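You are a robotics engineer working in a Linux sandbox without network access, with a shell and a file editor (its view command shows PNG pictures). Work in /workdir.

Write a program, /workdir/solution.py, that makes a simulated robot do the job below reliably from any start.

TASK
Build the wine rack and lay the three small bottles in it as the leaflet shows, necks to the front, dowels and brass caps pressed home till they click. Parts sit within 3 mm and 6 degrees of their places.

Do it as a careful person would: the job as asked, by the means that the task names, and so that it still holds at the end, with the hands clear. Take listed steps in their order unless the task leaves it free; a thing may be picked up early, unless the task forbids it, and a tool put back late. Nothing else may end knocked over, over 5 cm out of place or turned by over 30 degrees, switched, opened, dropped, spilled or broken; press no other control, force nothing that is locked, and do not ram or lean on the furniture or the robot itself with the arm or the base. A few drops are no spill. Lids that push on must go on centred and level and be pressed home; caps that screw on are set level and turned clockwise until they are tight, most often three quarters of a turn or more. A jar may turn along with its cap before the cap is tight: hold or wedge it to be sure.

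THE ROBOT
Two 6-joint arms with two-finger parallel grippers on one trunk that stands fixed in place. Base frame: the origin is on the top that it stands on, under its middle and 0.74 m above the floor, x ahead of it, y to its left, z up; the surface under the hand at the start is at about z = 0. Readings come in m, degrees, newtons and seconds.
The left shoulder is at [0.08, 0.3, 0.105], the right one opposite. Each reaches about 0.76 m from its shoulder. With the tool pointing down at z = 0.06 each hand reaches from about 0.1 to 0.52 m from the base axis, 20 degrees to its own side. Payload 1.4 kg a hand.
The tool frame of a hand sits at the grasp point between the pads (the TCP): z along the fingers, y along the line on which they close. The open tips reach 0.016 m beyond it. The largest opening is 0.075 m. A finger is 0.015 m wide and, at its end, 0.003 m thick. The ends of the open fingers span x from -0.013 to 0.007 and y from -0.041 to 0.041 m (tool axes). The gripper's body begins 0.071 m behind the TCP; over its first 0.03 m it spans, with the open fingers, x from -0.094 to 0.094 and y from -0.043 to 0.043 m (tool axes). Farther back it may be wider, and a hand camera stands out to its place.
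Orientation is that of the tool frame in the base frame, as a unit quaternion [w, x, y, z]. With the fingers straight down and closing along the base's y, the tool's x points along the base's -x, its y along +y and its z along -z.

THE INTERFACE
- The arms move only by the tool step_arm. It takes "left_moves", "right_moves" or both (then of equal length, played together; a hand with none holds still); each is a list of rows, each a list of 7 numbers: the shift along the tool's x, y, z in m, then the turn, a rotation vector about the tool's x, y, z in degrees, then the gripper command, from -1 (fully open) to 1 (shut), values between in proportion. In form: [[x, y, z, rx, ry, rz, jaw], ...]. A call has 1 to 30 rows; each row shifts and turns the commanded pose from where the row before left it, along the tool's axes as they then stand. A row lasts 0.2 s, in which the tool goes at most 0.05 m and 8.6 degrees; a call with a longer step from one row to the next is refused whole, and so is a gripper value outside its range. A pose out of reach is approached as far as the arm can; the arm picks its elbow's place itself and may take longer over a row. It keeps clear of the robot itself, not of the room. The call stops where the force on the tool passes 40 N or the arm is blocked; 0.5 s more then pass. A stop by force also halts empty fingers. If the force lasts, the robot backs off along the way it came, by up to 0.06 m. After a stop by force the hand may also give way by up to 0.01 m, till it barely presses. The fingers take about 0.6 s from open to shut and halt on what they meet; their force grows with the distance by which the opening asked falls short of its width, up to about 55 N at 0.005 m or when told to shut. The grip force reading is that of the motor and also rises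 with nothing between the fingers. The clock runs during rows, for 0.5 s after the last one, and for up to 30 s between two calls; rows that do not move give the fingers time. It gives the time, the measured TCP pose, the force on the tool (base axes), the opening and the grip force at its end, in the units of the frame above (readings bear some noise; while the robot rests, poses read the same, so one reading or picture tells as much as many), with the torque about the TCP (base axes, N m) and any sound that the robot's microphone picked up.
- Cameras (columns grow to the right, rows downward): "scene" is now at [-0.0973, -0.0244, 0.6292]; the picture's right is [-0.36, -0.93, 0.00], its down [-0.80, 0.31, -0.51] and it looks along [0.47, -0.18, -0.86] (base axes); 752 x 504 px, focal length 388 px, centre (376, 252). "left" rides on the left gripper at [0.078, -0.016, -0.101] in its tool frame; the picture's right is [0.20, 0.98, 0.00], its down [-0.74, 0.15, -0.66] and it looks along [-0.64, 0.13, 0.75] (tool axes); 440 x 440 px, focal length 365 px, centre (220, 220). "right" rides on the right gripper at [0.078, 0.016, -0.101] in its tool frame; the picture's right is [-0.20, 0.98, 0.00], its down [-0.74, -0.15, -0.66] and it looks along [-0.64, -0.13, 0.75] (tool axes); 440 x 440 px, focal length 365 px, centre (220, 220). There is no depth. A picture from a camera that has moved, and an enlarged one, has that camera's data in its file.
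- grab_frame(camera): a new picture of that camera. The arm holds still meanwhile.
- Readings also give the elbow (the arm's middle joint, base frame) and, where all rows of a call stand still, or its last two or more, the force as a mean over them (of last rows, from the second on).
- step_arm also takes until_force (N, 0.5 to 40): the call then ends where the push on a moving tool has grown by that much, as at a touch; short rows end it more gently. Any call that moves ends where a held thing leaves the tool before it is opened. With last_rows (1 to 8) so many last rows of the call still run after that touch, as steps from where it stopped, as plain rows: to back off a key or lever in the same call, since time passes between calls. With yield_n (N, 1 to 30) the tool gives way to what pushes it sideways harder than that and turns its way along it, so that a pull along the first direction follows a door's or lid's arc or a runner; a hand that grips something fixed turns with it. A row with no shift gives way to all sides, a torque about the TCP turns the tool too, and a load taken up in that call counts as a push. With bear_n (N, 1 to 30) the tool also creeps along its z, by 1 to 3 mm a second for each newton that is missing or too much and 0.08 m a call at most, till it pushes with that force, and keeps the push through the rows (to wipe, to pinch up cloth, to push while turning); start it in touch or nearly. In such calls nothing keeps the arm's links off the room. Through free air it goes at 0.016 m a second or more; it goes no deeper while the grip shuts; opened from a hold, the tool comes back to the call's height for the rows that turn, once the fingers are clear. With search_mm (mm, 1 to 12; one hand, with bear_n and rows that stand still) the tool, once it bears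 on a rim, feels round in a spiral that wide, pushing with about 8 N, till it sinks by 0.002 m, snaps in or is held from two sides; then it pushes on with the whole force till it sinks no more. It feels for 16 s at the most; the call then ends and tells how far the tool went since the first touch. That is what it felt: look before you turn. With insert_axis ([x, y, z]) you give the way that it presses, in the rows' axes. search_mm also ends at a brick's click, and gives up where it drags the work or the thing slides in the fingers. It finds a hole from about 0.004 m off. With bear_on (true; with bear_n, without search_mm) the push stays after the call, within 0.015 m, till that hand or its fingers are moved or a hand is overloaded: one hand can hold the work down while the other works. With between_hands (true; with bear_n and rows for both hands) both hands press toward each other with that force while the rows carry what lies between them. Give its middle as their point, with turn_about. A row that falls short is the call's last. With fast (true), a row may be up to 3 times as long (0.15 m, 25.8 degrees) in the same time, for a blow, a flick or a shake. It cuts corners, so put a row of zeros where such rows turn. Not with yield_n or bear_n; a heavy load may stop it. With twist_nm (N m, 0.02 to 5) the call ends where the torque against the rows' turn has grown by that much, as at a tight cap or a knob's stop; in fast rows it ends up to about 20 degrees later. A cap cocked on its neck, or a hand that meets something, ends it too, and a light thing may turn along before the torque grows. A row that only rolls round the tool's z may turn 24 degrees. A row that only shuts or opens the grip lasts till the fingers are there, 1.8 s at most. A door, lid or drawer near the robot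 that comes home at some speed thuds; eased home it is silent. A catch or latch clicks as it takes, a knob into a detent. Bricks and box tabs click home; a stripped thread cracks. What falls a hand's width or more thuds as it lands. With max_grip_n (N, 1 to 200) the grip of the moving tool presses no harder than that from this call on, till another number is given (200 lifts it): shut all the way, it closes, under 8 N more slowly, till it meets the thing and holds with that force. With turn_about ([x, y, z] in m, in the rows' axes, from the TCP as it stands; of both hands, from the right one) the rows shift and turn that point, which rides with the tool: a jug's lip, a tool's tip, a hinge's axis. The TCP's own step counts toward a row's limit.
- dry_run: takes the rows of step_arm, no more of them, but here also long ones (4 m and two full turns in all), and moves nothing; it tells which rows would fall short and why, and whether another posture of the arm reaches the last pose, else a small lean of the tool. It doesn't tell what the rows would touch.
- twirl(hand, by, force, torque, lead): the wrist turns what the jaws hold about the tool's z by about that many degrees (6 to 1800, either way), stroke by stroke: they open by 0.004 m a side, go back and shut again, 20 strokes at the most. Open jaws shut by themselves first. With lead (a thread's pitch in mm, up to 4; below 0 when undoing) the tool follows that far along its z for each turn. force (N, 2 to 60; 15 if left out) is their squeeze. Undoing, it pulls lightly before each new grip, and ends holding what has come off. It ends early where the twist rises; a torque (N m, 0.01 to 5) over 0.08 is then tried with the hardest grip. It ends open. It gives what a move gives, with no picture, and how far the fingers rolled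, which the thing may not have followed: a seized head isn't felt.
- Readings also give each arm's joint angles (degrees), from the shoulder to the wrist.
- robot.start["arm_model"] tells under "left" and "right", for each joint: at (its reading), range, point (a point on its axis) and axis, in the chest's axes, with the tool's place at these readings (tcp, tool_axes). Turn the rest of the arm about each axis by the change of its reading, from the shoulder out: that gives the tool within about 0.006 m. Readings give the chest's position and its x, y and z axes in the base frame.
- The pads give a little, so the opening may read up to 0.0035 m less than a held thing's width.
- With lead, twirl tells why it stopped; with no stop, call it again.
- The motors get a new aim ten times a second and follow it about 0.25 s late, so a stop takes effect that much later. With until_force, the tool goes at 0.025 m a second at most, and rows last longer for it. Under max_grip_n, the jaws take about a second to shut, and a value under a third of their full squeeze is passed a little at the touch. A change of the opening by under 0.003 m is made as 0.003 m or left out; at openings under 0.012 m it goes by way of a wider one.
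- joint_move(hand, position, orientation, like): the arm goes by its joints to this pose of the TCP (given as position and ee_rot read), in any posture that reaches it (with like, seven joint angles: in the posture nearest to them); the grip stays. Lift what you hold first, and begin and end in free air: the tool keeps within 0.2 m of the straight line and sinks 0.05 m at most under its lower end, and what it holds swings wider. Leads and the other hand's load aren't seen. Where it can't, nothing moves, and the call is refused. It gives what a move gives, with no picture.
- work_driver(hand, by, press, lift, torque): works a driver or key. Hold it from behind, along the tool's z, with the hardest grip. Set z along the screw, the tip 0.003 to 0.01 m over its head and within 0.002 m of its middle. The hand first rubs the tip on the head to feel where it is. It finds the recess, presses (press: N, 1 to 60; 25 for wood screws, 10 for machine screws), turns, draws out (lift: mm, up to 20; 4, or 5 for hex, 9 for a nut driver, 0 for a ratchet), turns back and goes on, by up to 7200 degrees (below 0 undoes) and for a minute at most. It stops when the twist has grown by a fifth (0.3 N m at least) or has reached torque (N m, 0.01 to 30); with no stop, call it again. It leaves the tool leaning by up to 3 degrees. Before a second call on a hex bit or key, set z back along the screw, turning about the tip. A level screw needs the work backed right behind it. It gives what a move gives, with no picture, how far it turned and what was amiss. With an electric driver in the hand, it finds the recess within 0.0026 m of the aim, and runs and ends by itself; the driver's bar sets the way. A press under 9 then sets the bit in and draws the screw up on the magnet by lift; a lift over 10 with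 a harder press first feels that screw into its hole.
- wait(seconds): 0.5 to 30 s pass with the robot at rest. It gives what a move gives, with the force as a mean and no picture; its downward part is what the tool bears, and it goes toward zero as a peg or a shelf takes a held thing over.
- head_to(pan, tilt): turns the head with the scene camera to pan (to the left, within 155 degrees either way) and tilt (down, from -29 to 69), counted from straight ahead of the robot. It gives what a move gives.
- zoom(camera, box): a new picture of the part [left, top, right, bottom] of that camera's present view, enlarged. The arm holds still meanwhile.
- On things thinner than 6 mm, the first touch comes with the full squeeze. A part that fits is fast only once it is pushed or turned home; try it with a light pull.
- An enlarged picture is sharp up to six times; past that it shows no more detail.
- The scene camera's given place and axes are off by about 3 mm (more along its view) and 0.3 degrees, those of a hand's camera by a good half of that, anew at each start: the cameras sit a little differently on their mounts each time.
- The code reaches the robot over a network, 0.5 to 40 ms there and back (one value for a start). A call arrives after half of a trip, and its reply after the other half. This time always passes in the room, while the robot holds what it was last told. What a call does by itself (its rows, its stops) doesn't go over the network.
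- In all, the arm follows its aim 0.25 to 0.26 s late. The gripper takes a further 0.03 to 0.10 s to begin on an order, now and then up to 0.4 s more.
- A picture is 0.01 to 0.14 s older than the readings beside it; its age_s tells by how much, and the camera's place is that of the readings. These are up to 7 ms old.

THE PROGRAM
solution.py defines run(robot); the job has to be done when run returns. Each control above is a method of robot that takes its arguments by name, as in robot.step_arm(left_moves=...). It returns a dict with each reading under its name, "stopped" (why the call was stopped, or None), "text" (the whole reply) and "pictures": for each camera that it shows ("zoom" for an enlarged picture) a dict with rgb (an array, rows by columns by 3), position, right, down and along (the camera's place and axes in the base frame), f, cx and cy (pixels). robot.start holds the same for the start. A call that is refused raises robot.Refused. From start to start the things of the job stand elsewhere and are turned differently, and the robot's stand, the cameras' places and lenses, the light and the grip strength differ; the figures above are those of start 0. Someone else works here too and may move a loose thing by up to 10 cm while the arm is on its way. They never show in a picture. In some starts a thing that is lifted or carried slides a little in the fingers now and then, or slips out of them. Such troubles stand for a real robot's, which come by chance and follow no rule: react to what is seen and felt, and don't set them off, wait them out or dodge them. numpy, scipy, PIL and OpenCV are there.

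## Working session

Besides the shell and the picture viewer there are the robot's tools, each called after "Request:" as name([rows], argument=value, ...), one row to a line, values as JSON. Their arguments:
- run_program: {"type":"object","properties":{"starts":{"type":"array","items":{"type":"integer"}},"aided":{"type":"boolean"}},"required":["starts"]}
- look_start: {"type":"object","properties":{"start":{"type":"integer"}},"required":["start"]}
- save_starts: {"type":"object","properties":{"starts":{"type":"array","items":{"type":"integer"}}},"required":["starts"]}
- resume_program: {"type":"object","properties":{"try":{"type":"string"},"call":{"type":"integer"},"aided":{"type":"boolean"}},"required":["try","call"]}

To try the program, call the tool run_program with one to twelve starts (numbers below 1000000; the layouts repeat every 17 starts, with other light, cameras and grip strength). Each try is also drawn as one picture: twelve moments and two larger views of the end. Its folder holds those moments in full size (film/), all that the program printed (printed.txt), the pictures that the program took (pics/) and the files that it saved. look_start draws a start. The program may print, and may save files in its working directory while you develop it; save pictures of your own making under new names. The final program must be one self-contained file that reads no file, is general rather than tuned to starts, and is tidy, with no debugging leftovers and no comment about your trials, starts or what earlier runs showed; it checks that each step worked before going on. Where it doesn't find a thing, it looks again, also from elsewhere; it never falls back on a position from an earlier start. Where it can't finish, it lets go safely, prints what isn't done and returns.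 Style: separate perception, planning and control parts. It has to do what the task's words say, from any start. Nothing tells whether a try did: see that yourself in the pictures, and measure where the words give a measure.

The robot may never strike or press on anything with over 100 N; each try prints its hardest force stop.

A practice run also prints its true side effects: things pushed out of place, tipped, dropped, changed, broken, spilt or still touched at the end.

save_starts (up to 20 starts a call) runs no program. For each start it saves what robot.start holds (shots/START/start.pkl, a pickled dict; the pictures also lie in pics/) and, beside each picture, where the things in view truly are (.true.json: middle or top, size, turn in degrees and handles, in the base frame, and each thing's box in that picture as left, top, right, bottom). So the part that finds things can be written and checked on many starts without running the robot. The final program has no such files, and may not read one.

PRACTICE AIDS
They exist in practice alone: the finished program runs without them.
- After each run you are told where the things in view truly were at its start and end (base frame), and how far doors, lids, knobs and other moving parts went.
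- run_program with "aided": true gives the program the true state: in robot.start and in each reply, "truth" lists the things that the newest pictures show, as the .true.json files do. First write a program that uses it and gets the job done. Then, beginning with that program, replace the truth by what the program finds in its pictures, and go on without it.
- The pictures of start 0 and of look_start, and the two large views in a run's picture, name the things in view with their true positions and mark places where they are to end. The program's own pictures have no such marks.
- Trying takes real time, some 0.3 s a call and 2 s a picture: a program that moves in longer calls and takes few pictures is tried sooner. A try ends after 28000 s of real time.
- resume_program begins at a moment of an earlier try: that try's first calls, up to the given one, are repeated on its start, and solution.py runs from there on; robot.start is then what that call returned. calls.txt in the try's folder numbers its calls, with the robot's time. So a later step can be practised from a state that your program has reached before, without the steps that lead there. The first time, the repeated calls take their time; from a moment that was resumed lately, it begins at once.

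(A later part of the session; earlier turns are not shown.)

```bash
cd /workdir && cat src/30_pictures.py src/40_belief.py src/70_arm.py
```

```text
# ======================================================================================
# Perception: edges in pictures
# ======================================================================================

class View:
    """A picture with its camera; T takes camera coordinates (right, down, along) to the base frame as reported."""

    def __init__(self, picture):
        self.rgb = np.asarray(picture["rgb"])
        self.f, self.c = float(picture["f"]), np.array([picture["cx"], picture["cy"]], float) - 0.5
        u, _, vt = np.linalg.svd(np.c_[picture["right"], picture["down"], picture["along"]])
        self.T = pose(u @ vt, picture["position"])
        self.size = np.array(self.rgb.shape[1::-1])
        self.tone = np.log(self.rgb.astype(np.float32) + 14)
        self.cache = {}

    def pixels(self, P):
        """Pixels of points given in camera coordinates."""
        return self.c + self.f * P[..., :2] / np.maximum(P[..., 2:], 1e-3)

    def inside(self, uv):
        return ((uv >= 3) & (uv <= self.size - 4)).all(-1)

    def slopes(self, blur):
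        """The colour gradients, scaled so that a step of height 1 gives 1."""
        if blur not in self.cache:
            smooth = cv2.GaussianBlur(self.tone, (0, 0), blur)
            gain = np.sqrt(2 * np.pi * (blur ** 2 + 0.6)) / 8
            self.cache[blur] = [cv2.Sobel(smooth, cv2.CV_32F, a, 1 - a, scale=gain) for a in (1, 0)]
        return self.cache[blur]

    def edge_maps(self, blur):
        """How clearly an edge passes each pixel, for eight directions of its normal."""
        gx, gy = self.slopes(blur)
        mx, my = gx.mean(-1), gy.mean(-1)
        cx, cy = gx - mx[..., None], gy - my[..., None]
        xx, xy, yy = mx * mx + 3 * (cx * cx).sum(-1), mx * my + 3 * (cx * cy).sum(-1), my * my + 3 * (cy * cy).sum(-1)
        maps = []
        for a in np.arange(8) * np.pi / 8:
            c, s = float(np.cos(a)), float(np.sin(a))
            across = np.maximum(xx * c * c + 2 * xy * c * s + yy * s * s, 0)
            step = np.maximum(np.sqrt(across) - np.sqrt(np.maximum(xx + yy - across, 0)), 0) ** 2
            maps.append(step / (step + 0.1 ** 2))
        return np.array(maps, np.float32)


def direction_bins(normal):
    return np.round(np.arctan2(normal[..., 1], normal[..., 0]) * 8 / np.pi).astype(int) % 8


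def sample(image, uv):
    flat = np.ascontiguousarray(uv, np.float32).reshape(-1, 2)
    count = len(flat)
    flat = np.vstack([flat, np.zeros((1024 - count % 1024, 2), np.float32)]).reshape(-1, 1024, 2)
    out = cv2.remap(image, flat, None, cv2.INTER_LINEAR, borderMode=cv2.BORDER_REPLICATE)
    return out.reshape(-1, *image.shape[2:])[:count].reshape(*np.shape(uv)[:-1], *image.shape[2:])


def contrast(view, uv, normal, blur):
    """The height of the colour step across edges with these normals, less what runs the other way."""
    gx, gy = (sample(g, uv) for g in view.slopes(blur))
    nx, ny = normal[..., :1], normal[..., 1:]

    def size(g):
        mean = g.mean(-1)
        return np.sqrt(mean ** 2 + 3 * ((g - mean[..., None]) ** 2).sum(-1))
    return np.maximum(size(gx * nx + gy * ny) - size(gy * nx - gx * ny), 0)


def uncovered(P, covers):
    """Which points (camera frame) none of the covers (shape, pose in the camera frame, margin) hides."""
    free = np.ones(len(P), bool)
    sight = unit(P)
    for shape, M, grow in covers:
        middle = apply(M, shape.middle)
        near = free & (middle @ middle - np.maximum(sight @ middle, 0) ** 2 < (shape.reach + 2 * abs(grow)) ** 2)
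        if near.any():
            back = inv(M)
            free[near] = ~shape.hides(back[:3, 3], apply(back, P[near]), grow)
    return free


def visible_edges(view, shape, M, covers=(), spacing=5.0):
    """Edge points and tangents (own frame) of a shape at M (camera frame) that the picture shows, with weights."""
    eye = inv(M)[:3, 3]
    reach = norm(eye - np.clip(eye, shape.low, shape.high))
    X, D, W = shape.outline(eye, max(spacing * reach / view.f, shape.reach / 75))
    P = apply(M, X)
    keep = view.inside(view.pixels(P)) & (P[:, 2] > 0.02)
    keep[keep] = uncovered(P[keep], covers)
    X, D = X[keep], D[keep]
    return X, D, W[keep] * np.clip(1.5 * norm(np.cross(D, unit(X - eye))), 0.1, 1)


def project_edges(view, M, X, D):
    """Pixels and picture normals of edge points."""
    P = apply(M, X)
    uv = view.pixels(P)
    along = unit(view.pixels(P + 1e-4 * D @ M[:3, :3].T) - uv)
    return uv, np.c_[-along[:, 1], along[:, 0]]


def edge_gradients(view, P, normal):
    """How far edge points (camera frame) move along their normals for each part of a twist of that frame."""
    g = np.c_[normal, -(normal * P[:, :2]).sum(1) / P[:, 2]] * (view.f / P[:, 2:])
    return np.c_[g, np.cross(P, g)]


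def match_edges(view, uv, normal, span):
    """For each edge point, the offset along its normal to the likeliest edge within span pixels, and its clearness."""
    blur = 1.0 if span < 7 else 1.6 if span < 16 else 3.0
    offsets = np.linspace(-span, span, 2 * int(min(span * 1.5, 18)) + 1)
    along = np.c_[normal[:, 1], -normal[:, 0]]
    spots = uv[:, None] + offsets[None, :, None] * normal[:, None]
    c = sum(contrast(view, spots + k * blur * along[:, None], normal[:, None], blur) for k in (-1, 1)) / 2
    peak = (c[:, 1:-1] >= c[:, :-2]) & (c[:, 1:-1] > c[:, 2:])
    merit = peak * c[:, 1:-1] / (c[:, 1:-1] + 0.2) * np.exp(-0.8 * (offsets[1:-1] / span) ** 2)
    rows, best = np.arange(len(uv)), merit.argmax(1) + 1
    a, b, d = c[rows, best - 1], c[rows, best], c[rows, best + 1]
    fine = np.clip(0.5 * (a - d) / np.minimum(a - 2 * b + d, -1e-9), -0.5, 0.5)
    return offsets[best] + fine * (offsets[1] - offsets[0]), peak[rows, best - 1] * b ** 2 / (b ** 2 + 0.08 ** 2)


def best_slide(view, uv, normal, weight, span):
    """The shift and roll of all edge points, within span pixels, that lays them best on edges; gives their new pixels."""
    cell = max(1, int(span / 24))
    pad = int(span / cell) + 1
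    maps = np.array([cv2.resize(m, None, fx=1 / cell, fy=1 / cell, interpolation=cv2.INTER_AREA)
                     for m in view.edge_maps(1.6 if cell == 1 else 3.0)])
    maps = np.pad(maps - maps.mean(), ((0, 0), (2 * pad, 2 * pad), (2 * pad, 2 * pad)))
    offsets = np.arange(-pad, pad + 1) * cell
    prior = np.exp(-0.4 * (offsets[:, None] ** 2 + offsets ** 2) / span ** 2)
    best, centre = (-np.inf, uv), uv.mean(0)
    for roll in np.array([0, -2, 2, -4, 4][:1 + 2 * min(int(span / 20), 2)]) * DEG:
        turned = centre + (uv - centre) @ rot(EZ, roll)[:2, :2].T
        spots = np.clip(np.round((turned + 0.5) / cell - 0.5).astype(int) + pad, 0, np.array(maps.shape[:0:-1]) - 2 * pad - 1)
        score = prior * sum(w * maps[k, v:v + 2 * pad + 1, u:u + 2 * pad + 1]
                            for (u, v), k, w in zip(spots, direction_bins(normal), weight))
        if score.max() > best[0]:
            best = score.max(), turned + offsets[np.array(np.unravel_index(score.argmax(), score.shape))[::-1]]
    return best[1]


# ======================================================================================
# Perception: one Kalman filter over the cameras' mounts, the arms' errors and the parts' places
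# ======================================================================================

def spread(shifts, turns):
    """A covariance of a twist from deviations in mm and degrees."""
    return np.diag(np.r_[np.broadcast_to(shifts, 3) * MM, np.broadcast_to(turns, 3) * DEG] ** 2)


class Belief:
    """A Gaussian over all unknowns, which their owners hold as blocks."""

    def __init__(self):
        self.mean, self.cov = np.zeros(0), np.zeros((0, 0))

    def add(self, cov, mean=0.0):
        block = slice(len(self.mean), len(self.mean) + len(cov))
        self.mean, self.cov = np.r_[self.mean, np.broadcast_to(mean, len(cov))], np.pad(self.cov, (0, len(cov)))
        self.cov[block, block] = cov
        return block

    def reset(self, block, cov):
        self.mean[block] = self.cov[block] = self.cov[:, block] = 0
        self.cov[block, block] = cov

    def loosen(self, block, cov, keep=1.0):
        """Adds uncertainty to a block, of whose old value only the share keep lasts."""
        self.mean[block] *= keep
        self.cov[block] *= keep
        self.cov[:, block] *= keep
        self.cov[block, block] += cov


class Frame:
    """A pose that hangs on a parent frame (or the room), uncertain by a twist in its own axes."""

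    def __init__(self, belief, parent, local, cov):
        self.belief, self.parent, self.local = belief, parent, local
        self.block = None if cov is None else belief.add(cov)

    def linear(self, x):
        """The pose for the unknowns x, and its twist in the room for a change of each of them."""
        T, J = self.parent.linear(x) if self.parent else (np.eye(4), np.zeros((6, len(x))))
        T = T @ self.local
        if self.block:
            T = T @ twist(x[self.block])
            J[:, self.block] += adjoint(T)
        return T, J

    @property
    def pose(self):
        return self.linear(self.belief.mean)[0]

    @property
    def offset(self):
        """The pose in the parent's frame."""
        return self.local @ twist(self.belief.mean[self.block]) if self.block else self.local

    def attach(self, parent, T, cov, axes=None):
        """Hangs the frame on a parent at the room pose T; cov is that of a twist of the frame axes (default: level at T)."""
        A = adjoint(inv(T) @ (shift(*T[:3, 3]) if axes is None else axes))
        self.parent, self.local = parent, inv(parent.pose) @ T if parent else T
        self.belief.reset(self.block, A @ cov @ A.T)

    def doubt(self, cov):
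        """Adds the uncertainty of a twist in level axes."""
        A = adjoint(pose(self.pose[:3, :3].T))
        self.belief.loosen(self.block, A @ cov @ A.T)


class Part(Frame):
    """A frame with a shape."""

    def __init__(self, belief, kind, shape, parent=None, local=np.eye(4), cov=np.zeros((6, 6))):
        super().__init__(belief, parent, local, cov)
        self.kind, self.shape = kind, shape

    @property
    def middle(self):
        return apply(self.pose, self.shape.middle)


class Linkage:
    """Where an arm's tool truly is at given angles: joint offsets, sag, a shifted base and a rest that varies with posture."""
    REST = spread(0.5, 0.15)

    def __init__(self, belief, hand):
        self.belief, self.hand, self.angles = belief, hand, None
        self.offsets = belief.add(np.eye(6) * (1.5 * DEG) ** 2)
        self.sag = belief.add(np.diag(np.array([0, 0.04, 0.06, 0.25, 0.4, 0]) * DEG) ** 2, np.array([0, 0.04, 0.07, 0.45, 1.0, 0]) * DEG)
        self.base, self.rest = belief.add(spread(5, 0.7)), belief.add(self.REST)
        self.fingers = [Part(belief, "finger", FINGERS[side], self, cov=None) for side in (1, -1)]

    def linear(self, x, angles=None):
        angles = self.angles if angles is None else angles
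        torques, B = weight_torques(self.hand, angles), twist(x[self.base])
        T, points, axes = forward(self.hand, angles + x[self.offsets] + x[self.sag] * torques)
        T = B @ T @ twist(x[self.rest])
        J = np.zeros((6, len(x)))
        J[:, self.offsets] = adjoint(B) @ np.c_[np.cross(points, axes), axes].T
        J[:, self.sag] = J[:, self.offsets] * torques
        J[:, self.base], J[:, self.rest] = adjoint(B), adjoint(T)
        return T, J

    @property
    def pose(self):
        return self.at(self.angles)

    def at(self, angles):
        return self.linear(self.belief.mean, angles)[0]

    def solve(self, T, rounds=2):
        """The angles at which the tool truly is at T, or None."""
        x = self.belief.mean
        bent = inverse(self.hand, inv(twist(x[self.base])) @ T @ inv(twist(x[self.rest])))
        if bent is None:
            return None
        angles = bent - x[self.offsets]
        for _ in range(rounds):
            angles = bent - x[self.offsets] - x[self.sag] * weight_torques(self.hand, angles)
        return angles

    def update(self, angles, gap):
        if self.angles is not None:
            keep = np.exp(-norm(angles - self.angles) / (40 * DEG))
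            self.belief.loosen(self.rest, (1 - keep ** 2) * self.REST, keep)
        self.angles = angles
        for finger, side in zip(self.fingers, (1, -1)):
            finger.local = shift(y=side * gap / 2)

    def body(self):
        """The arm as shapes with their poses."""
        T, points = self.pose, forward(self.hand, self.angles)[1]
        pieces = [(finger.shape, T @ finger.local) for finger in self.fingers] + [(PALM, T), (HAND_CAMERA, T)]
        chain = [points[0] * (1, 1, 0), *points[1:4], points[5]]
        for a, b in zip(chain, chain[1:]):
            axis = unit(b - a)
            along = pose(rot(unit(np.cross(EZ, axis)), np.arccos(axis[2])), a)
            pieces.append((Shape(cylinders=[(0.045, -0.035, norm(b - a) + 0.035)]), along))
        return pieces


class Match:
    """The outcome of laying parts on a picture: a new mean and covariance, and how well each part's edges were met."""

    def __init__(self, mean, cov, support, seen):
        self.mean, self.cov, self.support, self.seen = mean, cov, support, seen


def align(belief, view, camera, parts, covers, slide=False):
    """An iterated Kalman step that lays the parts' edges on the picture's; covers are (shape, room pose, margin)."""
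    def relate(x):
        C, Jc = camera.linear(x)
        back = inv(C)
        frames = [part.linear(x) for part in parts]
        return back, [back @ T for T, _ in frames], np.concatenate([adjoint(back) @ (J - Jc) for _, J in frames])

    def outlines(back, poses):
        fixed = [(shape, back @ T, grow) for shape, T, grow in covers]
        moving = [(part.shape, M, 1.2 * MM if part.kind == "finger" else 0.0) for part, M in zip(parts, poses)]
        return [visible_edges(view, part.shape, M, fixed + moving[:i] + moving[i + 1:])
                for i, (part, M) in enumerate(zip(parts, poses))]

    x, count = belief.mean.copy(), len(parts)
    back, poses, J = relate(x)
    edges = outlines(back, poses)
    blocks = [slice(6 * i, 6 * i + 6) for i in range(count)]
    S, spans = J @ belief.cov @ J.T, np.full(count, 2.5)
    for i, (M, (X, D, _)) in enumerate(zip(poses, edges)):
        if len(X):
            G = edge_gradients(view, apply(M, X), project_edges(view, M, X, D)[1])
            spans[i] += 2.5 * np.sqrt(np.percentile(((G @ S[blocks[i], blocks[i]]) * G).sum(1), 80))
    final = False
    for turn_number in range(12):
        flat = [project_edges(view, M, X, D) for M, (X, D, _) in zip(poses, edges)]
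        wide = [i for i in range(count) if spans[i] > 12 and len(edges[i][0])] if slide and turn_number == 0 else []
        if wide:
            uv, normal, W = (np.concatenate([(*flat[i], edges[i][2])[k] for i in wide]) for k in range(3))
            slid = ((best_slide(view, uv, normal, W, min(spans[wide].max(), 110)) - uv) * normal).sum(1)
            slid = dict(zip(wide, np.split(slid, np.cumsum([len(edges[i][0]) for i in wide])[:-1])))
        spans = np.minimum(spans, 36)
        rows = {}
        for i, (M, (X, _, W), (uv, normal)) in enumerate(zip(poses, edges, flat)):
            if len(X):
                P = apply(M, X)
                offset, clear = (slid[i], np.ones(len(X))) if i in wide else match_edges(view, uv, normal, spans[i])
                noise = np.hypot(0.5, 0.12 * MM * view.f / np.median(P[:, 2]))
                rows[i] = edge_gradients(view, P, normal), offset, W * clear, noise
        S, moved, step = J @ belief.cov @ J.T, J @ (x - belief.mean), np.zeros(6 * count)
        for tight in (0.6, 0.4, 0.25, 0.25):
            A, b = np.zeros((6 * count, 6 * count)), np.zeros(6 * count)
            for i, (G, offset, W, noise) in rows.items():
                width = max(tight * spans[i], 1.5 * noise)
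                w = W / (1 + len(W) / 40) / max(noise, 0.1 * spans[i]) ** 2
                if i not in wide:
                    w = w / (1 + ((offset - G @ step[blocks[i]]) / width) ** 2) ** 2
                A[blocks[i], blocks[i]], b[blocks[i]] = G.T @ (G * w[:, None]), G.T @ (w * offset)
            gain = np.linalg.inv(np.eye(6 * count) + A @ S)
            pull = gain @ (b + A @ moved)
            step = S @ pull - moved
        reach = belief.cov @ J.T
        x = belief.mean + reach @ pull
        if final:
            break
        final = spans.max() <= 4
        back, poses, J = relate(x)
        if wide or final or turn_number == 2:
            edges = outlines(back, poses)
        spans = np.maximum(np.minimum(spans * 0.65, 20 if wide else 36), 2.5)
    support, seen = dict.fromkeys(parts, 0.0), dict.fromkeys(parts, 0.0)
    for i, (G, offset, W, noise) in rows.items():
        seen[parts[i]] = edges[i][2].sum()
        support[parts[i]] = W @ np.exp(-0.5 * ((offset - G @ step[blocks[i]]) / (2.5 * noise)) ** 2) / seen[parts[i]]
    cov = belief.cov - reach @ gain @ A @ reach.T
    return Match(x, (cov + cov.T) / 2, support, seen)


# ======================================================================================
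# Control: one arm, with its joints' friction and play made up for
# ======================================================================================

class Blocked(Exception):
    """A move was stopped before its end."""


def eased(count):
    """Shares of a way for count rows, gentle at both ends."""
    speed = np.minimum(np.minimum(np.arange(count) + 0.6, np.arange(count)[::-1] + 0.4), 2.6)
    return np.cumsum(speed) / speed.sum()


class Arm:
    """Moves one arm through link angles; the command leads each joint by the lag that it last showed."""
    FRICTION = np.array([0.47, 0.9, 1.0, 0.88, 0.65, 0.75]) * DEG
    PLAY = np.array([0.2, 0.04, 0.04, 0.06, 0.1, 0.1]) * DEG
    SLACK = np.array([0.08, 0.08, 0.08, 0.15, 0.15, 0.15]) * DEG
    STIFFNESS = np.array([80, 80, 80, 10, 10, 10])

    def __init__(self, robot, hand, linkage):
        self.robot, self.hand, self.linkage = robot, hand, linkage
        self.jaw, self.squeeze, self.sounds = -1.0, 200, []
        self.bias, self.way = np.zeros(6), np.zeros(6)
        self.read(robot.start)
        self.command, self.anchored = self.motors.copy(), False

    @property
    def angles(self):
        return self.linkage.angles

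    @property
    def tool(self):
        return self.linkage.pose

    def read(self, reply, before=None):
        w, *xyz = reply[self.hand + "_ee_rot"]
        self.reading = pose(Rotation.from_quat([*xyz, w]).as_matrix(), reply[self.hand + "_position"])
        self.motors = inverse(self.hand, self.reading)
        if self.motors is None:
            self.motors = np.delete(reply[self.hand + "_joint angles"], 2) * DEG
        self.gap, self.force = reply[self.hand + "_finger_gap"], np.array(reply[self.hand + "_force"])
        self.sounds += [line.lower() for line in reply["text"].splitlines() if "sound" in line.lower() or "heard" in line.lower()]
        before = next(a for a in (before, self.angles, self.motors) if a is not None)
        self.linkage.update(np.clip(before, self.motors - self.PLAY, self.motors + self.PLAY), self.gap)
        self.reply = reply

    def anchor(self):
        """Sets the robot's own commanded pose, which the rows build on, to the one kept here."""
        T = forward(self.hand, self.command)[0]
        *xyz, w = Rotation.from_matrix(T[:3, :3]).as_quat()
        self.read(self.robot.joint_move(hand=self.hand, position=T[:3, 3].tolist(), orientation=[w, *xyz],
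                                        like=np.insert(self.command / DEG, 2, 0).tolist()))
        self.anchored = True

    def send(self, commands, jaws=None, before=None, **options):
        """Plays joint commands as rows; gives why they were stopped, if they were."""
        if not self.anchored:
            self.anchor()
        rows, last = [], self.command
        for command, jaw in zip(commands, np.broadcast_to(self.jaw if jaws is None else jaws, len(commands))):
            command = np.clip(command, JOINT_LOW - DEG, JOINT_HIGH + DEG)
            for count in range(1, 200):
                poses = [forward(self.hand, last + (command - last) * k / count)[0] for k in range(count + 1)]
                steps = np.array([untwist(inv(A) @ B) for A, B in zip(poses, poses[1:])])
                if norm(steps[:, :3]).max() < 0.049 and norm(steps[:, 3:]).max() < 8.5 * DEG:
                    break
            rows += [([*step[:3], *step[3:] / DEG, float(jaw)], last + (command - last) * (k + 1) / count)
                     for k, step in enumerate(steps)]
            last = command
        for first in range(0, len(rows), 30):
            batch = rows[first:first + 30]
            reply = self.robot.step_arm(**{self.hand + "_moves": [row for row, _ in batch]}, max_grip_n=self.squeeze, **options)
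            self.command, self.jaw = batch[-1][1], batch[-1][0][6]
            self.read(reply, before)
            if reply["stopped"]:
                self.command, self.anchored = self.motors + self.bias, False
                self.way[:] = 0
                return reply["stopped"]
        return None

    def lead(self, path):
        """The commands that take the links along a path of angles."""
        commands, command, links = [], self.command.copy(), self.angles.copy()
        far = np.abs(np.array(path) - links).max(0) > 0.8 * DEG
        for target in path:
            error = target - links
            onward = error * self.way > 0
            moving = (np.abs(error) > self.SLACK) | onward
            self.way = np.where(moving, np.sign(error), self.way)
            fresh = target + self.bias + self.way * (self.FRICTION + self.PLAY)
            command = np.where(onward & ~far, command + error, np.where(moving, fresh, command))
            links = np.where(moving, target, links)
            commands.append(command)
        return commands

    def follow(self, path, rest=1, jaw=None, free=True):
        """Follows a path of link angles; in free air the joints that moved show their lag."""
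        start, motors, commands = self.angles, self.motors, self.lead(path)
        stopped = self.send(commands + commands[-1:] * rest, jaw, path[-5] if len(path) > 5 else start)
        if stopped:
            raise Blocked(stopped)
        if free:
            lag = self.command - self.motors - self.way * self.FRICTION
            moved = (np.abs(self.motors - motors) > 0.5 * DEG) & (np.abs(path[-1] - path[len(path) // 2 - 1]) > 0.3 * DEG)
            self.bias += np.where(moved, 0.35, 0) * (lag - self.bias)

    def sweep(self, waypoints, pace=1.0, **options):
        """Goes through waypoints of link angles, straight in the joints."""
        path, last = [], self.angles
        for angles in waypoints:
            way = [forward(self.hand, last + (angles - last) * k / 4)[0] for k in range(5)]
            steps = np.array([untwist(inv(A) @ B) for A, B in zip(way, way[1:])])
            rows = 4 * max(norm(steps[:, :3]).max() / 0.042, norm(steps[:, 3:]).max() / (7.5 * DEG)) / pace
            path += list(last + (angles - last) * eased(int(rows + min(rows + 1, 3)))[:, None])
            last = angles
        self.follow(path, **options)

    def straight(self, T, speed):
        """The link angles, row by row, of a straight way to the tool pose T."""
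        start = self.tool
        step = untwist(inv(start) @ T)
        rows = max(norm(step[:3]), 0.15 * norm(step[3:])) / (0.2 * speed)
        path = [self.linkage.solve(blend(start, T, k)) for k in eased(int(rows + min(rows + 1, 2)))]
        if any(joint_room(angles) < -DEG for angles in path):
            raise Blocked("out of reach")
        return path

    def glide(self, T, speed=0.06, **options):
        self.follow(self.straight(T, speed), **options)

    def miss(self, T, points):
        """How far points that ride with the tool are from where they would be at the tool pose T."""
        return apply(T, points) - apply(self.tool, points)

    def effects(self, points):
        """How points that ride with the tool (three rows each) and then its turn follow the joints."""
        _, joints, axes = forward(self.hand, self.angles)
        return np.concatenate([np.cross(axes, p - joints).T for p in apply(self.tool, points)] + [axes.T])

    def aim(self, T, points, within, tries=5):
        """Trims the joints, the wrist's above all, till the shoulder alone would lower the points to their places at T."""
        for attempt in range(tries + 1):
            error, G = self.linkage.solve(T) - self.angles, self.effects(points)
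            G = G * np.r_[np.tile([1, 1, 0.3], len(points)), [0.025] * 3][:, None]
            wanted = G @ error
            drop = wanted[2:-3:3].sum() / G[2:-3:3, 1].sum()
            left = (wanted - drop * G[:, 1]).reshape(-1, 3)
            off = norm(left[:-1]).max()
            if off < within and norm(left[-1]) < 0.025 * 1.5 * DEG or attempt == tries:
                return drop, off
            effort = np.array([0.25, 0, 0.25, 0.02, 0.02, 0.005]) * np.where(error * self.way < 0, 1.5, 1)
            change = np.linalg.lstsq(np.r_[G, np.diag(effort)], np.r_[wanted, np.zeros(6)], rcond=None)[0]
            change[np.abs(change) < self.SLACK] = change[1] = 0
            self.follow([self.angles + change], rest=1)

    def land(self, drop, T):
        """Lowers the tool by the shoulder alone, then goes straight on to T."""
        touch = self.angles + drop * np.eye(6)[1]
        onward = self.linkage.solve(T) - self.linkage.solve(shift(z=self.linkage.at(touch)[2, 3] - T[2, 3]) @ T)
        extra = np.eye(6)[1] * 0.25 * DEG
        self.follow([*np.linspace(self.angles, touch + extra, 5)[1:], *np.linspace(touch + extra, touch + onward + extra, 4)], free=False)

    def push(self, T, point, force, rows=5, rest=1):
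        """Heads for T with a force (room axes) through a point of the tool, as the joints' springs need it."""
        give = self.effects([point])[:3].T @ force / self.STIFFNESS
        goal = self.linkage.solve(T) + self.bias + give
        self.way = np.zeros(6)
        return self.send([*np.linspace(self.command, goal, rows + 1)[1:], *[goal] * rest])

    def relax(self):
        self.way = np.zeros(6)
        self.send([(self.command + self.motors + self.bias) / 2, self.motors + self.bias])

    def open(self, gap, rest=3):
        self.send([self.command] * rest, jaw_for(gap))

    def close(self, force):
        self.squeeze = force
        self.send([self.command] * 3, 1.0)


def jaw_for(gap):
    return float(np.clip(1 - 2 * gap / FULL_GAP, -1, 1))
```

```bash
cd /workdir && cat dev/mk.sh dev/logger.py dev/xbase.py dev/x2.py dev/x3.py dev/lib.py dev/meas.py; cat mont.py; ls runs/011_start17 runs/011_start17/pics; cat runs/011_start17/printed.txt | head
```

```text
#!/bin/bash
cd /workdir; cat src/[1-7]*.py dev/logger.py dev/xbase.py dev/$1 > solution.py; python -m py_compile solution.py && echo built

import pickle, cv2


class Logged:
    def __init__(self, robot):
        self._r, self.start, self.Refused, self.n = robot, robot.start, robot.Refused, 0
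        self._f = open("log.pkl", "wb")
        self._put("start", {}, robot.start)

    def _put(self, name, kw, r):
        r = dict(r)
        r["pictures"] = {c: {k: v for k, v in p.items() if k != "rgb"} for c, p in r.get("pictures", {}).items()}
        pickle.dump((self.n, name, kw, r), self._f); self._f.flush()

    def __getattr__(self, name):
        def call(**kw):
            r = getattr(self._r, name)(**kw)
            self.n += 1
            self._put(name, kw, r)
            return r
        return call

import pickle, time
np.set_printoptions(precision=2, suppress=True, linewidth=170)
class Rig:
    def __init__(s, robot):
        s.robot = robot; s.B = B = Belief(); s.parts = []
        s.head = Frame(B, None, np.eye(4), spread([3, 3, 5], 0.3))
        s.arms, s.cams = {}, {}
        for h in SIDE:
            L = Linkage(B, h); s.arms[h] = Arm(robot, h, L)
            s.cams[h] = Frame(B, L, inv(s.arms[h].reading) @ View(robot.start['pictures'][h]).T, spread([1.2, 1.2, 2], 0.15))
    def add(s, kind, T, cov):
        p = Part(s.B, kind, SHAPES[kind]); p.attach(None, T, cov); s.parts.append(p); return p
    def covers(s, hand=None):
        out = []
        for h, a in s.arms.items():
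            body = a.linkage.body()
            out += [(PALM, a.tool, .003)] if h == hand else [(sh, T, .008) for sh, T in body]
        return out
    def look(s, cam, at=None, k=1, slide=False, tag='', only=None):
        fr = s.head if cam == 'scene' else s.cams[cam]
        if at is None: v = View(s.robot.grab_frame(camera=cam)['pictures'][cam])
        else:
            base = s.base[cam]; u = base.pixels(apply(inv(fr.pose), at)); w = np.round(base.size / k); lo = np.clip(np.round(u - w / 2), 0, base.size - w)
            v = View(s.robot.zoom(camera=cam, box=[int(a) for a in (*lo, *(lo + w))])['pictures']['zoom'])
        if cam == 'scene': fr.local = v.T
        t = time.process_time()
        back = inv(fr.pose); parts = []
        for p in only or s.parts:
            P = apply(back, p.middle); u = v.pixels(P); r = v.f * p.shape.reach / max(P[2], .02)
            if P[2] > 0 and (u > -r).all() and (u < v.size + r).all(): parts.append(p)
        if cam != 'scene': parts += s.arms[cam].linkage.fingers
        m = align(s.B, v, fr, parts, s.covers(cam), slide)
        s.B.mean, s.B.cov = m.mean, m.cov
        print(tag, cam, 'cpu %.2f' % (time.process_time() - t), ' '.join('%s %.2f/%d' % (p.kind, m.support[p], m.seen[p]) for p in parts if m.seen[p] > 8))
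        s.n = getattr(s, 'n', 0) + 1
        im = v.rgb.copy(); back = inv(fr.pose); Ms = [(p.shape, back @ p.pose, 0.) for p in parts]
        for i, (sh, M, _) in enumerate(Ms):
            X, D, W = visible_edges(v, sh, M, Ms[:i] + Ms[i + 1:] + [(a, back @ b, c) for a, b, c in s.covers(cam)], 4)
            for u in np.round(project_edges(v, M, X, D)[0]).astype(int): im[u[1], u[0]] = (0, 255, 255)
        cv2.imwrite('v%03d_%s.png' % (s.n, tag), im[..., ::-1])
        return m
    def begin(s):
        R, L = s.arms['right'], s.arms['left']
        s.base = {h: View(s.robot.start['pictures'][h]) for h in SIDE}
        s.robot.head_to(pan=-12, tilt=55)
        L.sweep([np.array([0, -20, 100, 70, 90, 0]) * DEG])
        R.sweep(np.array([[0, 0, 80, 60, 90, 0], [-70, 0, 80, 60, 90, 0]]) * DEG)
        s.base['scene'] = View(s.robot.grab_frame(camera='scene')['pictures']['scene']); s.head.local = s.base['scene'].T
    def start0(s):
        rest = spread([1.5, 1.5, .1], [.05, .05, 1.5])
        s.plinth = s.add('plinth', level(.203, -.131, 0, -17 * DEG), rest)
        s.rails = [s.add(n, level(x, .125, .009, -np.pi / 2), rest) for n, x in [('low back rail', .313), ('low neck rail', .361), ('top back rail', .409), ('top neck rail', .457)]]
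        s.posts = [s.add('post', level(.263, y, .009), rest) for y in (.094, .156, .218)] + [s.add('post', level(.371, -.019, 0), rest)]
        s.dowels = [s.add('dowel', level(.212, y, .011), spread([1.5, 1.5, .5], 1)) for y in (.032, .094, .156, .218)]
        s.caps = [s.add('cap', level(x, y, .009), rest) for x, y in [(.206, -.335), (.223, -.394), (.223, -.456), (.223, -.518)]]
        s.bottles = [s.add(k, pose(rot(EY, -np.pi / 2), (.469, y, .043)), spread([1.5, 1.5, .5], 1)) for k, y in [('chardonnay', -.345), ('merlot', -.425), ('rose', -.505)]]
        for at in [(.22, -.13, 0), (.33, .12, .02), (.33, -.42, .02)]: s.look('scene', at, 2.4, tag='survey', slide=True)
        R = s.arms['right']
        R.sweep([np.array([0, 0, 80, 60, 90, 0]) * DEG])
        for p, hd, ln in [((.27, -.12, .13), 50, 15), ((.24, -.03, .14), 75, 30), ((.29, -.13, .10), -20, 15)]:
            R.sweep([R.linkage.solve(shift(*p) @ tool_turn(hd * DEG, ln * DEG))], rest=2); s.look('right', slide=True, tag='cal')
        print('offsets', s.B.mean[R.linkage.offsets] / DEG, 'mount', s.B.mean[s.cams['right'].block] * 1e3)
    def say(s, tag, T=None, h='right'):
        R = s.arms[h]
        print(tag, 't %.1f' % R.reply['t'], 'tool', R.tool[:3, 3] * 1e3, '' if T is None else 'miss %s' % ((T[:3, 3] - R.tool[:3, 3]) * 1e3), 'F', R.force, 'gap %.1f' % (R.gap * 1e3), R.sounds); R.sounds = []
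def up(T, z): return shift(z=z) @ T
def run(robot):
    robot = Logged(robot); s = Rig(robot); s.begin(); s.start0(); R = s.arms['right']
    data = []
    d = s.dowels[0]
    g = lambda: shift(*apply(d.pose, (0, 0, .037))) @ tool_turn(65 * DEG, 15 * DEG)
    R.sweep([R.linkage.solve(up(g(), .07)), R.linkage.solve(up(g(), .035))], jaw=jaw_for(.03), rest=1)
    s.look('right', tag='hover', slide=True)
    R.glide(g()); s.say('down', g())
    R.close(200); s.say('closed')
    d.attach(R.linkage, d.pose, spread([1, .5, 1], [.7, 2, 1]), R.tool)
    R.glide(up(R.tool, .05)); s.say('lifted')
    foot = lambda: d.offset[None, :3, 3]
    for hole in [(95, 60), (95, -60)]:
        P0 = lambda: s.plinth.pose @ shift(hole[0] * MM, hole[1] * MM)
        az = bearing(P0()[:3, 3] - (.06, -.3, 0))
        def goal(z, off=(0, 0)):
            P = shift(*(rot(EZ, az) @ [off[0] * MM, off[1] * MM, 0])) @ P0() @ shift(z=z); T = P @ inv(d.offset)
            return P @ turn(EZ, az - bearing(-T[:3, 0])) @ inv(d.offset)
        rel = lambda: rot(EZ, -az) @ (d.pose[:3, 3] - P0()[:3, 3]) * 1e3
        R.sweep([R.linkage.solve(goal(.06)), R.linkage.solve(goal(.028))], rest=1); s.say('over', goal(.028))
        s.look('right', tag='over'); s.look('right', d.pose[:3, 3], 2.5, tag='overz')
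        for off in [(0, 0), (1, 0), (-1, 0), (0, 1), (0, -1), (1.7, 0), (-1.7, 0), (0, 1.7), (0, -1.7), (2.5, 0), (0, 2.5)]:
            t0 = R.reply['t']
            R.glide(goal(.0195, off)); drop, e = R.aim(goal(.0155, off), foot(), .5 * MM)
            land = rot(EZ, -az) @ (apply(R.linkage.at(R.angles + drop * np.eye(6)[1]), foot()[0]) - P0()[:3, 3]) * 1e3
            t1 = R.reply['t']; z0 = rel()[2]
            R.land(drop, goal(.011, off))
            print(off, 'aim %.1fs err %.1f z0 %.1f' % (t1 - t0, e * 1e3, z0), 'land', land[:2], 'end', rel(), 'F', R.force, R.sounds)
            R.glide(up(R.tool, .016))
            if off in ((0, -1), (0, -1.7)): d.doubt(spread(.3, .5)); s.look('right', d.pose[:3, 3], 2.5, tag='chk'); print('held', d.offset[:3, 3] * 1e3, d.offset[:3, 2])
    for k in range(4):
        R.glide(goal(.0195)); drop, e = R.aim(goal(.0155), foot(), .5 * MM); R.land(drop, goal(.011)); print('end', rel())
        if rel()[2] < 13.5: break
        R.glide(up(R.tool, .012))
    for f in (4, 8, 12, 16, 22):
        R.push(goal(0), foot()[0], -f * EZ); print('push', f, rel(), R.force, R.sounds); data.append((R.command, R.motors, R.reply))
    R.relax(); print('relaxed', rel(), R.force)
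    s.look('right', d.pose[:3, 3], 2.5, tag='home')
    # drag test
    T = R.tool
    for k in range(3):
        T = shift(.012, .02) @ T; R.glide(T, free=False); s.say('drag', T)
    R.relax(); R.open(.03); s.say('open')
    d.attach(s.plinth, P0(), spread([.5, .5, 2], 1)); s.plinth.doubt(spread([15, 15, 0], [0, 0, 8]))
    R.glide(up(R.tool, .08)); R.sweep([np.array([-40, 0, 80, 60, 90, 0]) * DEG])
    s.look('scene', s.plinth.middle, 2.4, tag='done', slide=True, only=[s.plinth, d]); s.look('scene', d.middle, 6, tag='done', only=[s.plinth, d]); print('seat', d.offset[:3, 3] * 1e3, d.offset[:3, 2], untwist(s.plinth.pose))
    pickle.dump(data, open('data.pkl', 'wb'))
def run(robot):
    robot = Logged(robot); s = Rig(robot)
    R, L = s.arms['right'], s.arms['left']
    robot.head_to(pan=-12, tilt=55)
    L.sweep([np.array([0, -20, 100, 70, 90, 0]) * DEG])
    R.sweep(np.array([[0, 0, 80, 60, 90, 0], [-95, 0, 80, 60, 90, 0], [-95, 50, 30, 70, 90, 0]]) * DEG)
    v = View(robot.grab_frame(camera='scene')['pictures']['scene'])
    w, h = 4 * round(v.f * 752 / 1050 / 4), 4 * round(v.f * 504 / 1050 / 4)
    k = round(752 * v.f / 1050 / 94); w, h = 94 * k, 63 * k
    uv = v.pixels(apply(inv(v.T), [(x, y, z) for x in (.05, .54) for y in (-.64, .38) for z in (0, .06)]))
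    lo, hi = np.clip(uv.min(0), 0, v.size).astype(int), np.clip(uv.max(0), 0, v.size).astype(int)
    n = np.ceil((hi - lo) / (w, h)).astype(int)
    for top in np.linspace(lo[1], hi[1] - h, n[1]).astype(int):
        for left in np.linspace(lo[0], hi[0] - w, n[0]).astype(int):
            robot.zoom(camera='scene', box=[int(left), int(top), int(left + w), int(top + h)])
    print(v.f, lo, hi, n, w, h)
import glob as _g, os as _o
_o.environ.setdefault('OMP_NUM_THREADS','1')
for _f in sorted(_g.glob('/workdir/src/[1-8]*.py')): exec(compile(open(_f).read(),_f,'exec'))
from meas import *
np.set_printoptions(precision=4,suppress=True,linewidth=170)
def Tof(r,h):
    q=r[h+'_ee_rot'];return pose(Rotation.from_quat([*q[1:],q[0]]).as_matrix(),r[h+'_position'])
def overlay(view,C,items,k=1,covers=()):
    im=cv2.resize(view.rgb,None,fx=k,fy=k,interpolation=cv2.INTER_CUBIC) if k!=1 else view.rgb.copy()
    Ms=[(s,inv(C)@T,0.) for s,T in items];cv=[(s,inv(C)@T,g) for s,T,g in covers]
    for i,(s,M,_) in enumerate(Ms):
        X,D,W=visible_edges(view,s,M,Ms[:i]+Ms[i+1:]+cv,spacing=4/k)
        for u in project_edges(view,M,X,D)[0]:
            u=np.round((u+.5)*k-.5).astype(int);im[u[1],u[0]]=(0,255,255)
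    return im
import json, numpy as np, cv2
from PIL import Image
def load(run,n,cam='zoom'):
    p=json.load(open(f'/workdir/runs/{run}/pics/{n:03d}_{cam}.json'))
    p={k:np.array(v) for k,v in p.items()}
    p['rgb']=np.array(Image.open(f'/workdir/runs/{run}/pics/{n:03d}_{cam}.png').convert('RGB'))
    return p
def rectify(p,O,U,V,nu,nv):
    g=np.array(O)+np.arange(nu)[None,:,None]*np.array(U)+np.arange(nv)[:,None,None]*np.array(V)
    d=g-p['position'];z=d@p['along']
    u=p['cx']+p['f']*(d@p['right'])/z-.5;v=p['cy']+p['f']*(d@p['down'])/z-.5
    return cv2.remap(p['rgb'],u.astype('f4'),v.astype('f4'),cv2.INTER_CUBIC)
def back(p,u,v,z):
    d=p['along']+(u-p['cx'])/p['f']*p['right']+(v-p['cy'])/p['f']*p['down']
    return p['position']+d*(z-p['position'][2])/d[2]
import pickle,glob,os
def readlog(run):
    d=glob.glob(f'/workdir/runs/{run}*')[0];out=[]
    f=open(d+'/log.pkl','rb')
    while True:
        try: out.append(pickle.load(f))
        except Exception: break
    files=[x for x in sorted(glob.glob(d+'/pics/*.png'),key=lambda s:(int(os.path.basename(s).split('_')[0]),s)) if not os.path.basename(x).startswith('000')]
    k=0
    for n,name,kw,r in out[1:]:
        for c,p in r['pictures'].items():
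            while k<len(files) and not files[k].endswith(f'_{c}.png'): k+=1
            if k<len(files): p['file']=files[k];k+=1
    return out
def pic(p):
    p=dict(p);p['rgb']=np.array(Image.open(p['file']).convert('RGB'));return p
import sys
from PIL import Image
out=sys.argv[1]; cols=int(sys.argv[2]); sc=float(sys.argv[3]); fs=sys.argv[4:]
ims=[Image.open(f).convert('RGB') for f in fs]
ims=[i.resize((int(i.width*sc),int(i.height*sc)),Image.LANCZOS) for i in ims]
w=max(i.width for i in ims);h=max(i.height for i in ims)
W=Image.new('RGB',(w*cols,h*((len(ims)+cols-1)//cols)))
for k,i in enumerate(ims): W.paste(i,(w*(k%cols),h*(k//cols)))
W.save(out)
runs/011_start17:
calls.txt
film
film.png
log.pkl
pics
printed.txt
solution.py

runs/011_start17/pics:
000_left.json
000_left.png
000_right.json
000_right.png
000_scene.json
000_scene.png
008_scene.json
008_scene.png
009_zoom.json
009_zoom.png
010_zoom.json
010_zoom.png
011_zoom.json
011_zoom.png
012_zoom.json
012_zoom.png
013_zoom.json
013_zoom.png
014_zoom.json
014_zoom.png
350.8 [ 84 141] [702 455] [3 2] 282 189
```

```bash
cd /workdir && for s in 17 18 19 20 21 22 23 24 25; do ls runs/011_start$s/pics | grep -c zoom.png; cat runs/011_start$s/printed.txt | head -1; done; python mont.py pics/m1.png 3 0.8 $(for s in 17 18 19 20 21 22 23 24 25; do ls runs/011_start$s/pics/008_scene.png; done); cat layouts.txt | head -60
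```

```text
6
350.8 [ 84 141] [702 455] [3 2] 282 189
6
348.1 [ 87 142] [700 453] [3 2] 282 189
9
309.8 [119 155] [665 431] [3 3] 188 126
6
350.2 [ 85 142] [702 454] [3 2] 282 189
6
366.3 [ 72 136] [717 463] [3 2] 282 189
6
339.6 [ 94 144] [692 447] [3 2] 282 189
6
358.9 [ 78 138] [711 458] [3 2] 282 189
9
315.2 [114 153] [669 434] [3 3] 188 126
12
323.7 [107 150] [677 440] [4 3] 188 126
== start 0 {'position': [-0.0973, -0.0244, 0.6292], 'right': [-0.3631, -0.9317, 0.0], 'down': [-0.8029, 0.3129, -0.5073], 'along': [0.4727, -0.1842, -0.8618], 'f': 388.0, 'cx': 376.0, 'cy': 252.0, 'age_s': 0.032}
   beech dowel [0.212, 0.032, 0.035] -90.0 0 [0.012, 0.012, 0.048] 
   beech dowel [0.212, 0.094, 0.035] -90.0 0 [0.012, 0.012, 0.048] 
   beech dowel [0.212, 0.156, 0.035] -90.0 0 [0.012, 0.012, 0.048] 
   beech dowel [0.212, 0.218, 0.035] -90.0 0 [0.012, 0.012, 0.048] 
   brass post cap [0.206, -0.335, 0.02] -15.0 0 [0.021, 0.021, 0.022] 
   limestone plinth [0.203, -0.131, 0.008] -17.0 0 [0.23, 0.16, 0.016] 
   one bottle back rail [0.409, 0.125, 0.019] -90.0 0 [0.22, 0.024, 0.02] 
   one bottle neck rail [0.457, 0.125, 0.025] -90.0 0 [0.22, 0.024, 0.032] 
   rack post [0.263, 0.094, 0.051] -90.0 0 [0.024, 0.024, 0.083] 
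   rack post [0.263, 0.156, 0.051] -90.0 0 [0.024, 0.024, 0.083] 
   rack post [0.263, 0.218, 0.051] -90.0 0 [0.024, 0.024, 0.083] 
   rack post [0.371, -0.019, 0.042] 98.0 0 [0.024, 0.024, 0.083] 
   small chardonnay bottle [0.375, -0.345, 0.043] -90.0 90 [0.052, 0.052, 0.19] 
   small merlot bottle [0.375, -0.425, 0.043] -90.0 90 [0.052, 0.052, 0.19] 
   two bottle back rail [0.313, 0.125, 0.019] -90.0 0 [0.22, 0.024, 0.02] 
   two bottle neck rail [0.361, 0.125, 0.025] -90.0 0 [0.22, 0.024, 0.032] 
== start 1 {'position': [-0.0915, -0.0114, 0.6315], 'right': [-0.1642, -0.9864, 0.0], 'down': [-0.8319, 0.1384, -0.5374], 'along': [0.5301, -0.0882, -0.8434], 'f': 351.0, 'cx': 376.0, 'cy': 252.0, 'age_s': 0.039}
   beech dowel [0.194, 0.011, 0.015] 22.0 90 [0.012, 0.012, 0.048] 
   beech dowel [0.212, 0.094, 0.035] -90.0 0 [0.012, 0.012, 0.048] 
   beech dowel [0.212, 0.156, 0.035] -90.0 0 [0.012, 0.012, 0.048] 
   beech dowel [0.212, 0.218, 0.035] -90.0 0 [0.012, 0.012, 0.048] 
   brass post cap [0.223, -0.332, 0.02] -90.0 0 [0.021, 0.021, 0.022] 
   limestone plinth [0.355, -0.158, 0.008] -170.0 0 [0.23, 0.16, 0.016] 
   one bottle back rail [0.409, 0.125, 0.019] -90.0 0 [0.22, 0.024, 0.02] 
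   one bottle neck rail [0.474, 0.233, 0.025] 97.0 0 [0.22, 0.024, 0.032] 
   rack post [0.188, -0.043, 0.042] 64.0 0 [0.024, 0.024, 0.083] 
   rack post [0.248, 0.165, 0.051] 100.0 0 [0.024, 0.024, 0.083] 
   rack post [0.252, 0.113, 0.051] 44.0 0 [0.024, 0.024, 0.083] 
   rack post [0.263, 0.218, 0.051] -90.0 0 [0.024, 0.024, 0.083] 
   small chardonnay bottle [0.375, -0.345, 0.043] -90.0 90 [0.052, 0.052, 0.19] 
   small merlot bottle [0.375, -0.425, 0.043] -90.0 90 [0.052, 0.052, 0.19] 
   two bottle back rail [0.313, 0.125, 0.019] -90.0 0 [0.22, 0.024, 0.02] 
   two bottle neck rail [0.366, 0.114, 0.025] -91.0 0 [0.22, 0.024, 0.032] 
== start 2 {'position': [-0.0899, -0.0218, 0.6363], 'right': [-0.2973, -0.9548, 0.0], 'down': [-0.7693, 0.2395, -0.5922], 'along': [0.5654, -0.1761, -0.8058], 'f': 389.3, 'cx': 376.0, 'cy': 252.0, 'age_s': 0.018}
   beech dowel [0.193, -0.035, 0.006] 67.0 90 [0.012, 0.012, 0.048] 
   beech dowel [0.212, 0.094, 0.035] -90.0 0 [0.012, 0.012, 0.048] 
   beech dowel [0.212, 0.156, 0.035] -90.0 0 [0.012, 0.012, 0.048] 
   beech dowel [0.212, 0.218, 0.035] -90.0 0 [0.012, 0.012, 0.048] 
   brass post cap [0.223, -0.332, 0.02] -90.0 0 [0.021, 0.021, 0.022] 
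   limestone plinth [0.31, -0.161, 0.008] 158.0 0 [0.23, 0.16, 0.016] 
   one bottle back rail [0.409, 0.125, 0.019] -90.0 0 [0.22, 0.024, 0.02] 
   one bottle neck rail [0.457, 0.125, 0.025] -90.0 0 [0.22, 0.024, 0.032] 
   rack post [0.263, 0.094, 0.051] -90.0 0 [0.024, 0.024, 0.083] 
   rack post [0.263, 0.156, 0.051] -90.0 0 [0.024, 0.024, 0.083] 
   rack post [0.263, 0.218, 0.051] -90.0 0 [0.024, 0.024, 0.083] 
   rack post [0.265, -0.047, 0.025] -10.0 70 [0.024, 0.024, 0.083] 
   small chardonnay bottle [0.375, -0.345, 0.043] -90.0 90 [0.052, 0.052, 0.19] 
   small merlot bottle [0.375, -0.425, 0.043] -90.0 90 [0.052, 0.052, 0.19] 
   two bottle back rail [0.313, 0.125, 0.019] -90.0 0 [0.22, 0.024, 0.02] 
   two bottle neck rail [0.361, 0.125, 0.025] -90.0 0 [0.22, 0.024, 0.032] 
== start 3 {'position': [-0.0851, -0.0146, 0.6402], 'right': [-0.1912, -0.9815, 0.0], 'down': [-0.7596, 0.148, -0.6333], 'along': [0.6216, -0.1211, -0.7739], 'f': 281.0, 'cx': 376.0, 'cy': 252.0, 'age_s': 0.035}
   beech dowel [0.212, 0.032, 0.035] -90.0 0 [0.012, 0.012, 0.048] 
   beech dowel [0.212, 0.094, 0.035] -90.0 0 [0.012, 0.012, 0.048] 
   beech dowel [0.212, 0.156, 0.035] -90.0 0 [0.012, 0.012, 0.048] 
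   beech dowel [0.212, 0.218, 0.035] -90.0 0 [0.012, 0.012, 0.048] 
   brass post cap [0.222, -0.33, 0.02] -93.0 0 [0.021, 0.021, 0.022] 
   limestone plinth [0.311, -0.185, 0.008] -177.0 0 [0.23, 0.16, 0.016] 
   one bottle back rail [0.409, 0.125, 0.019] -90.0 0 [0.22, 0.024, 0.02] 
   one bottle neck rail [0.463, 0.139, 0.025] -96.0 0 [0.22, 0.024, 0.032] 
```

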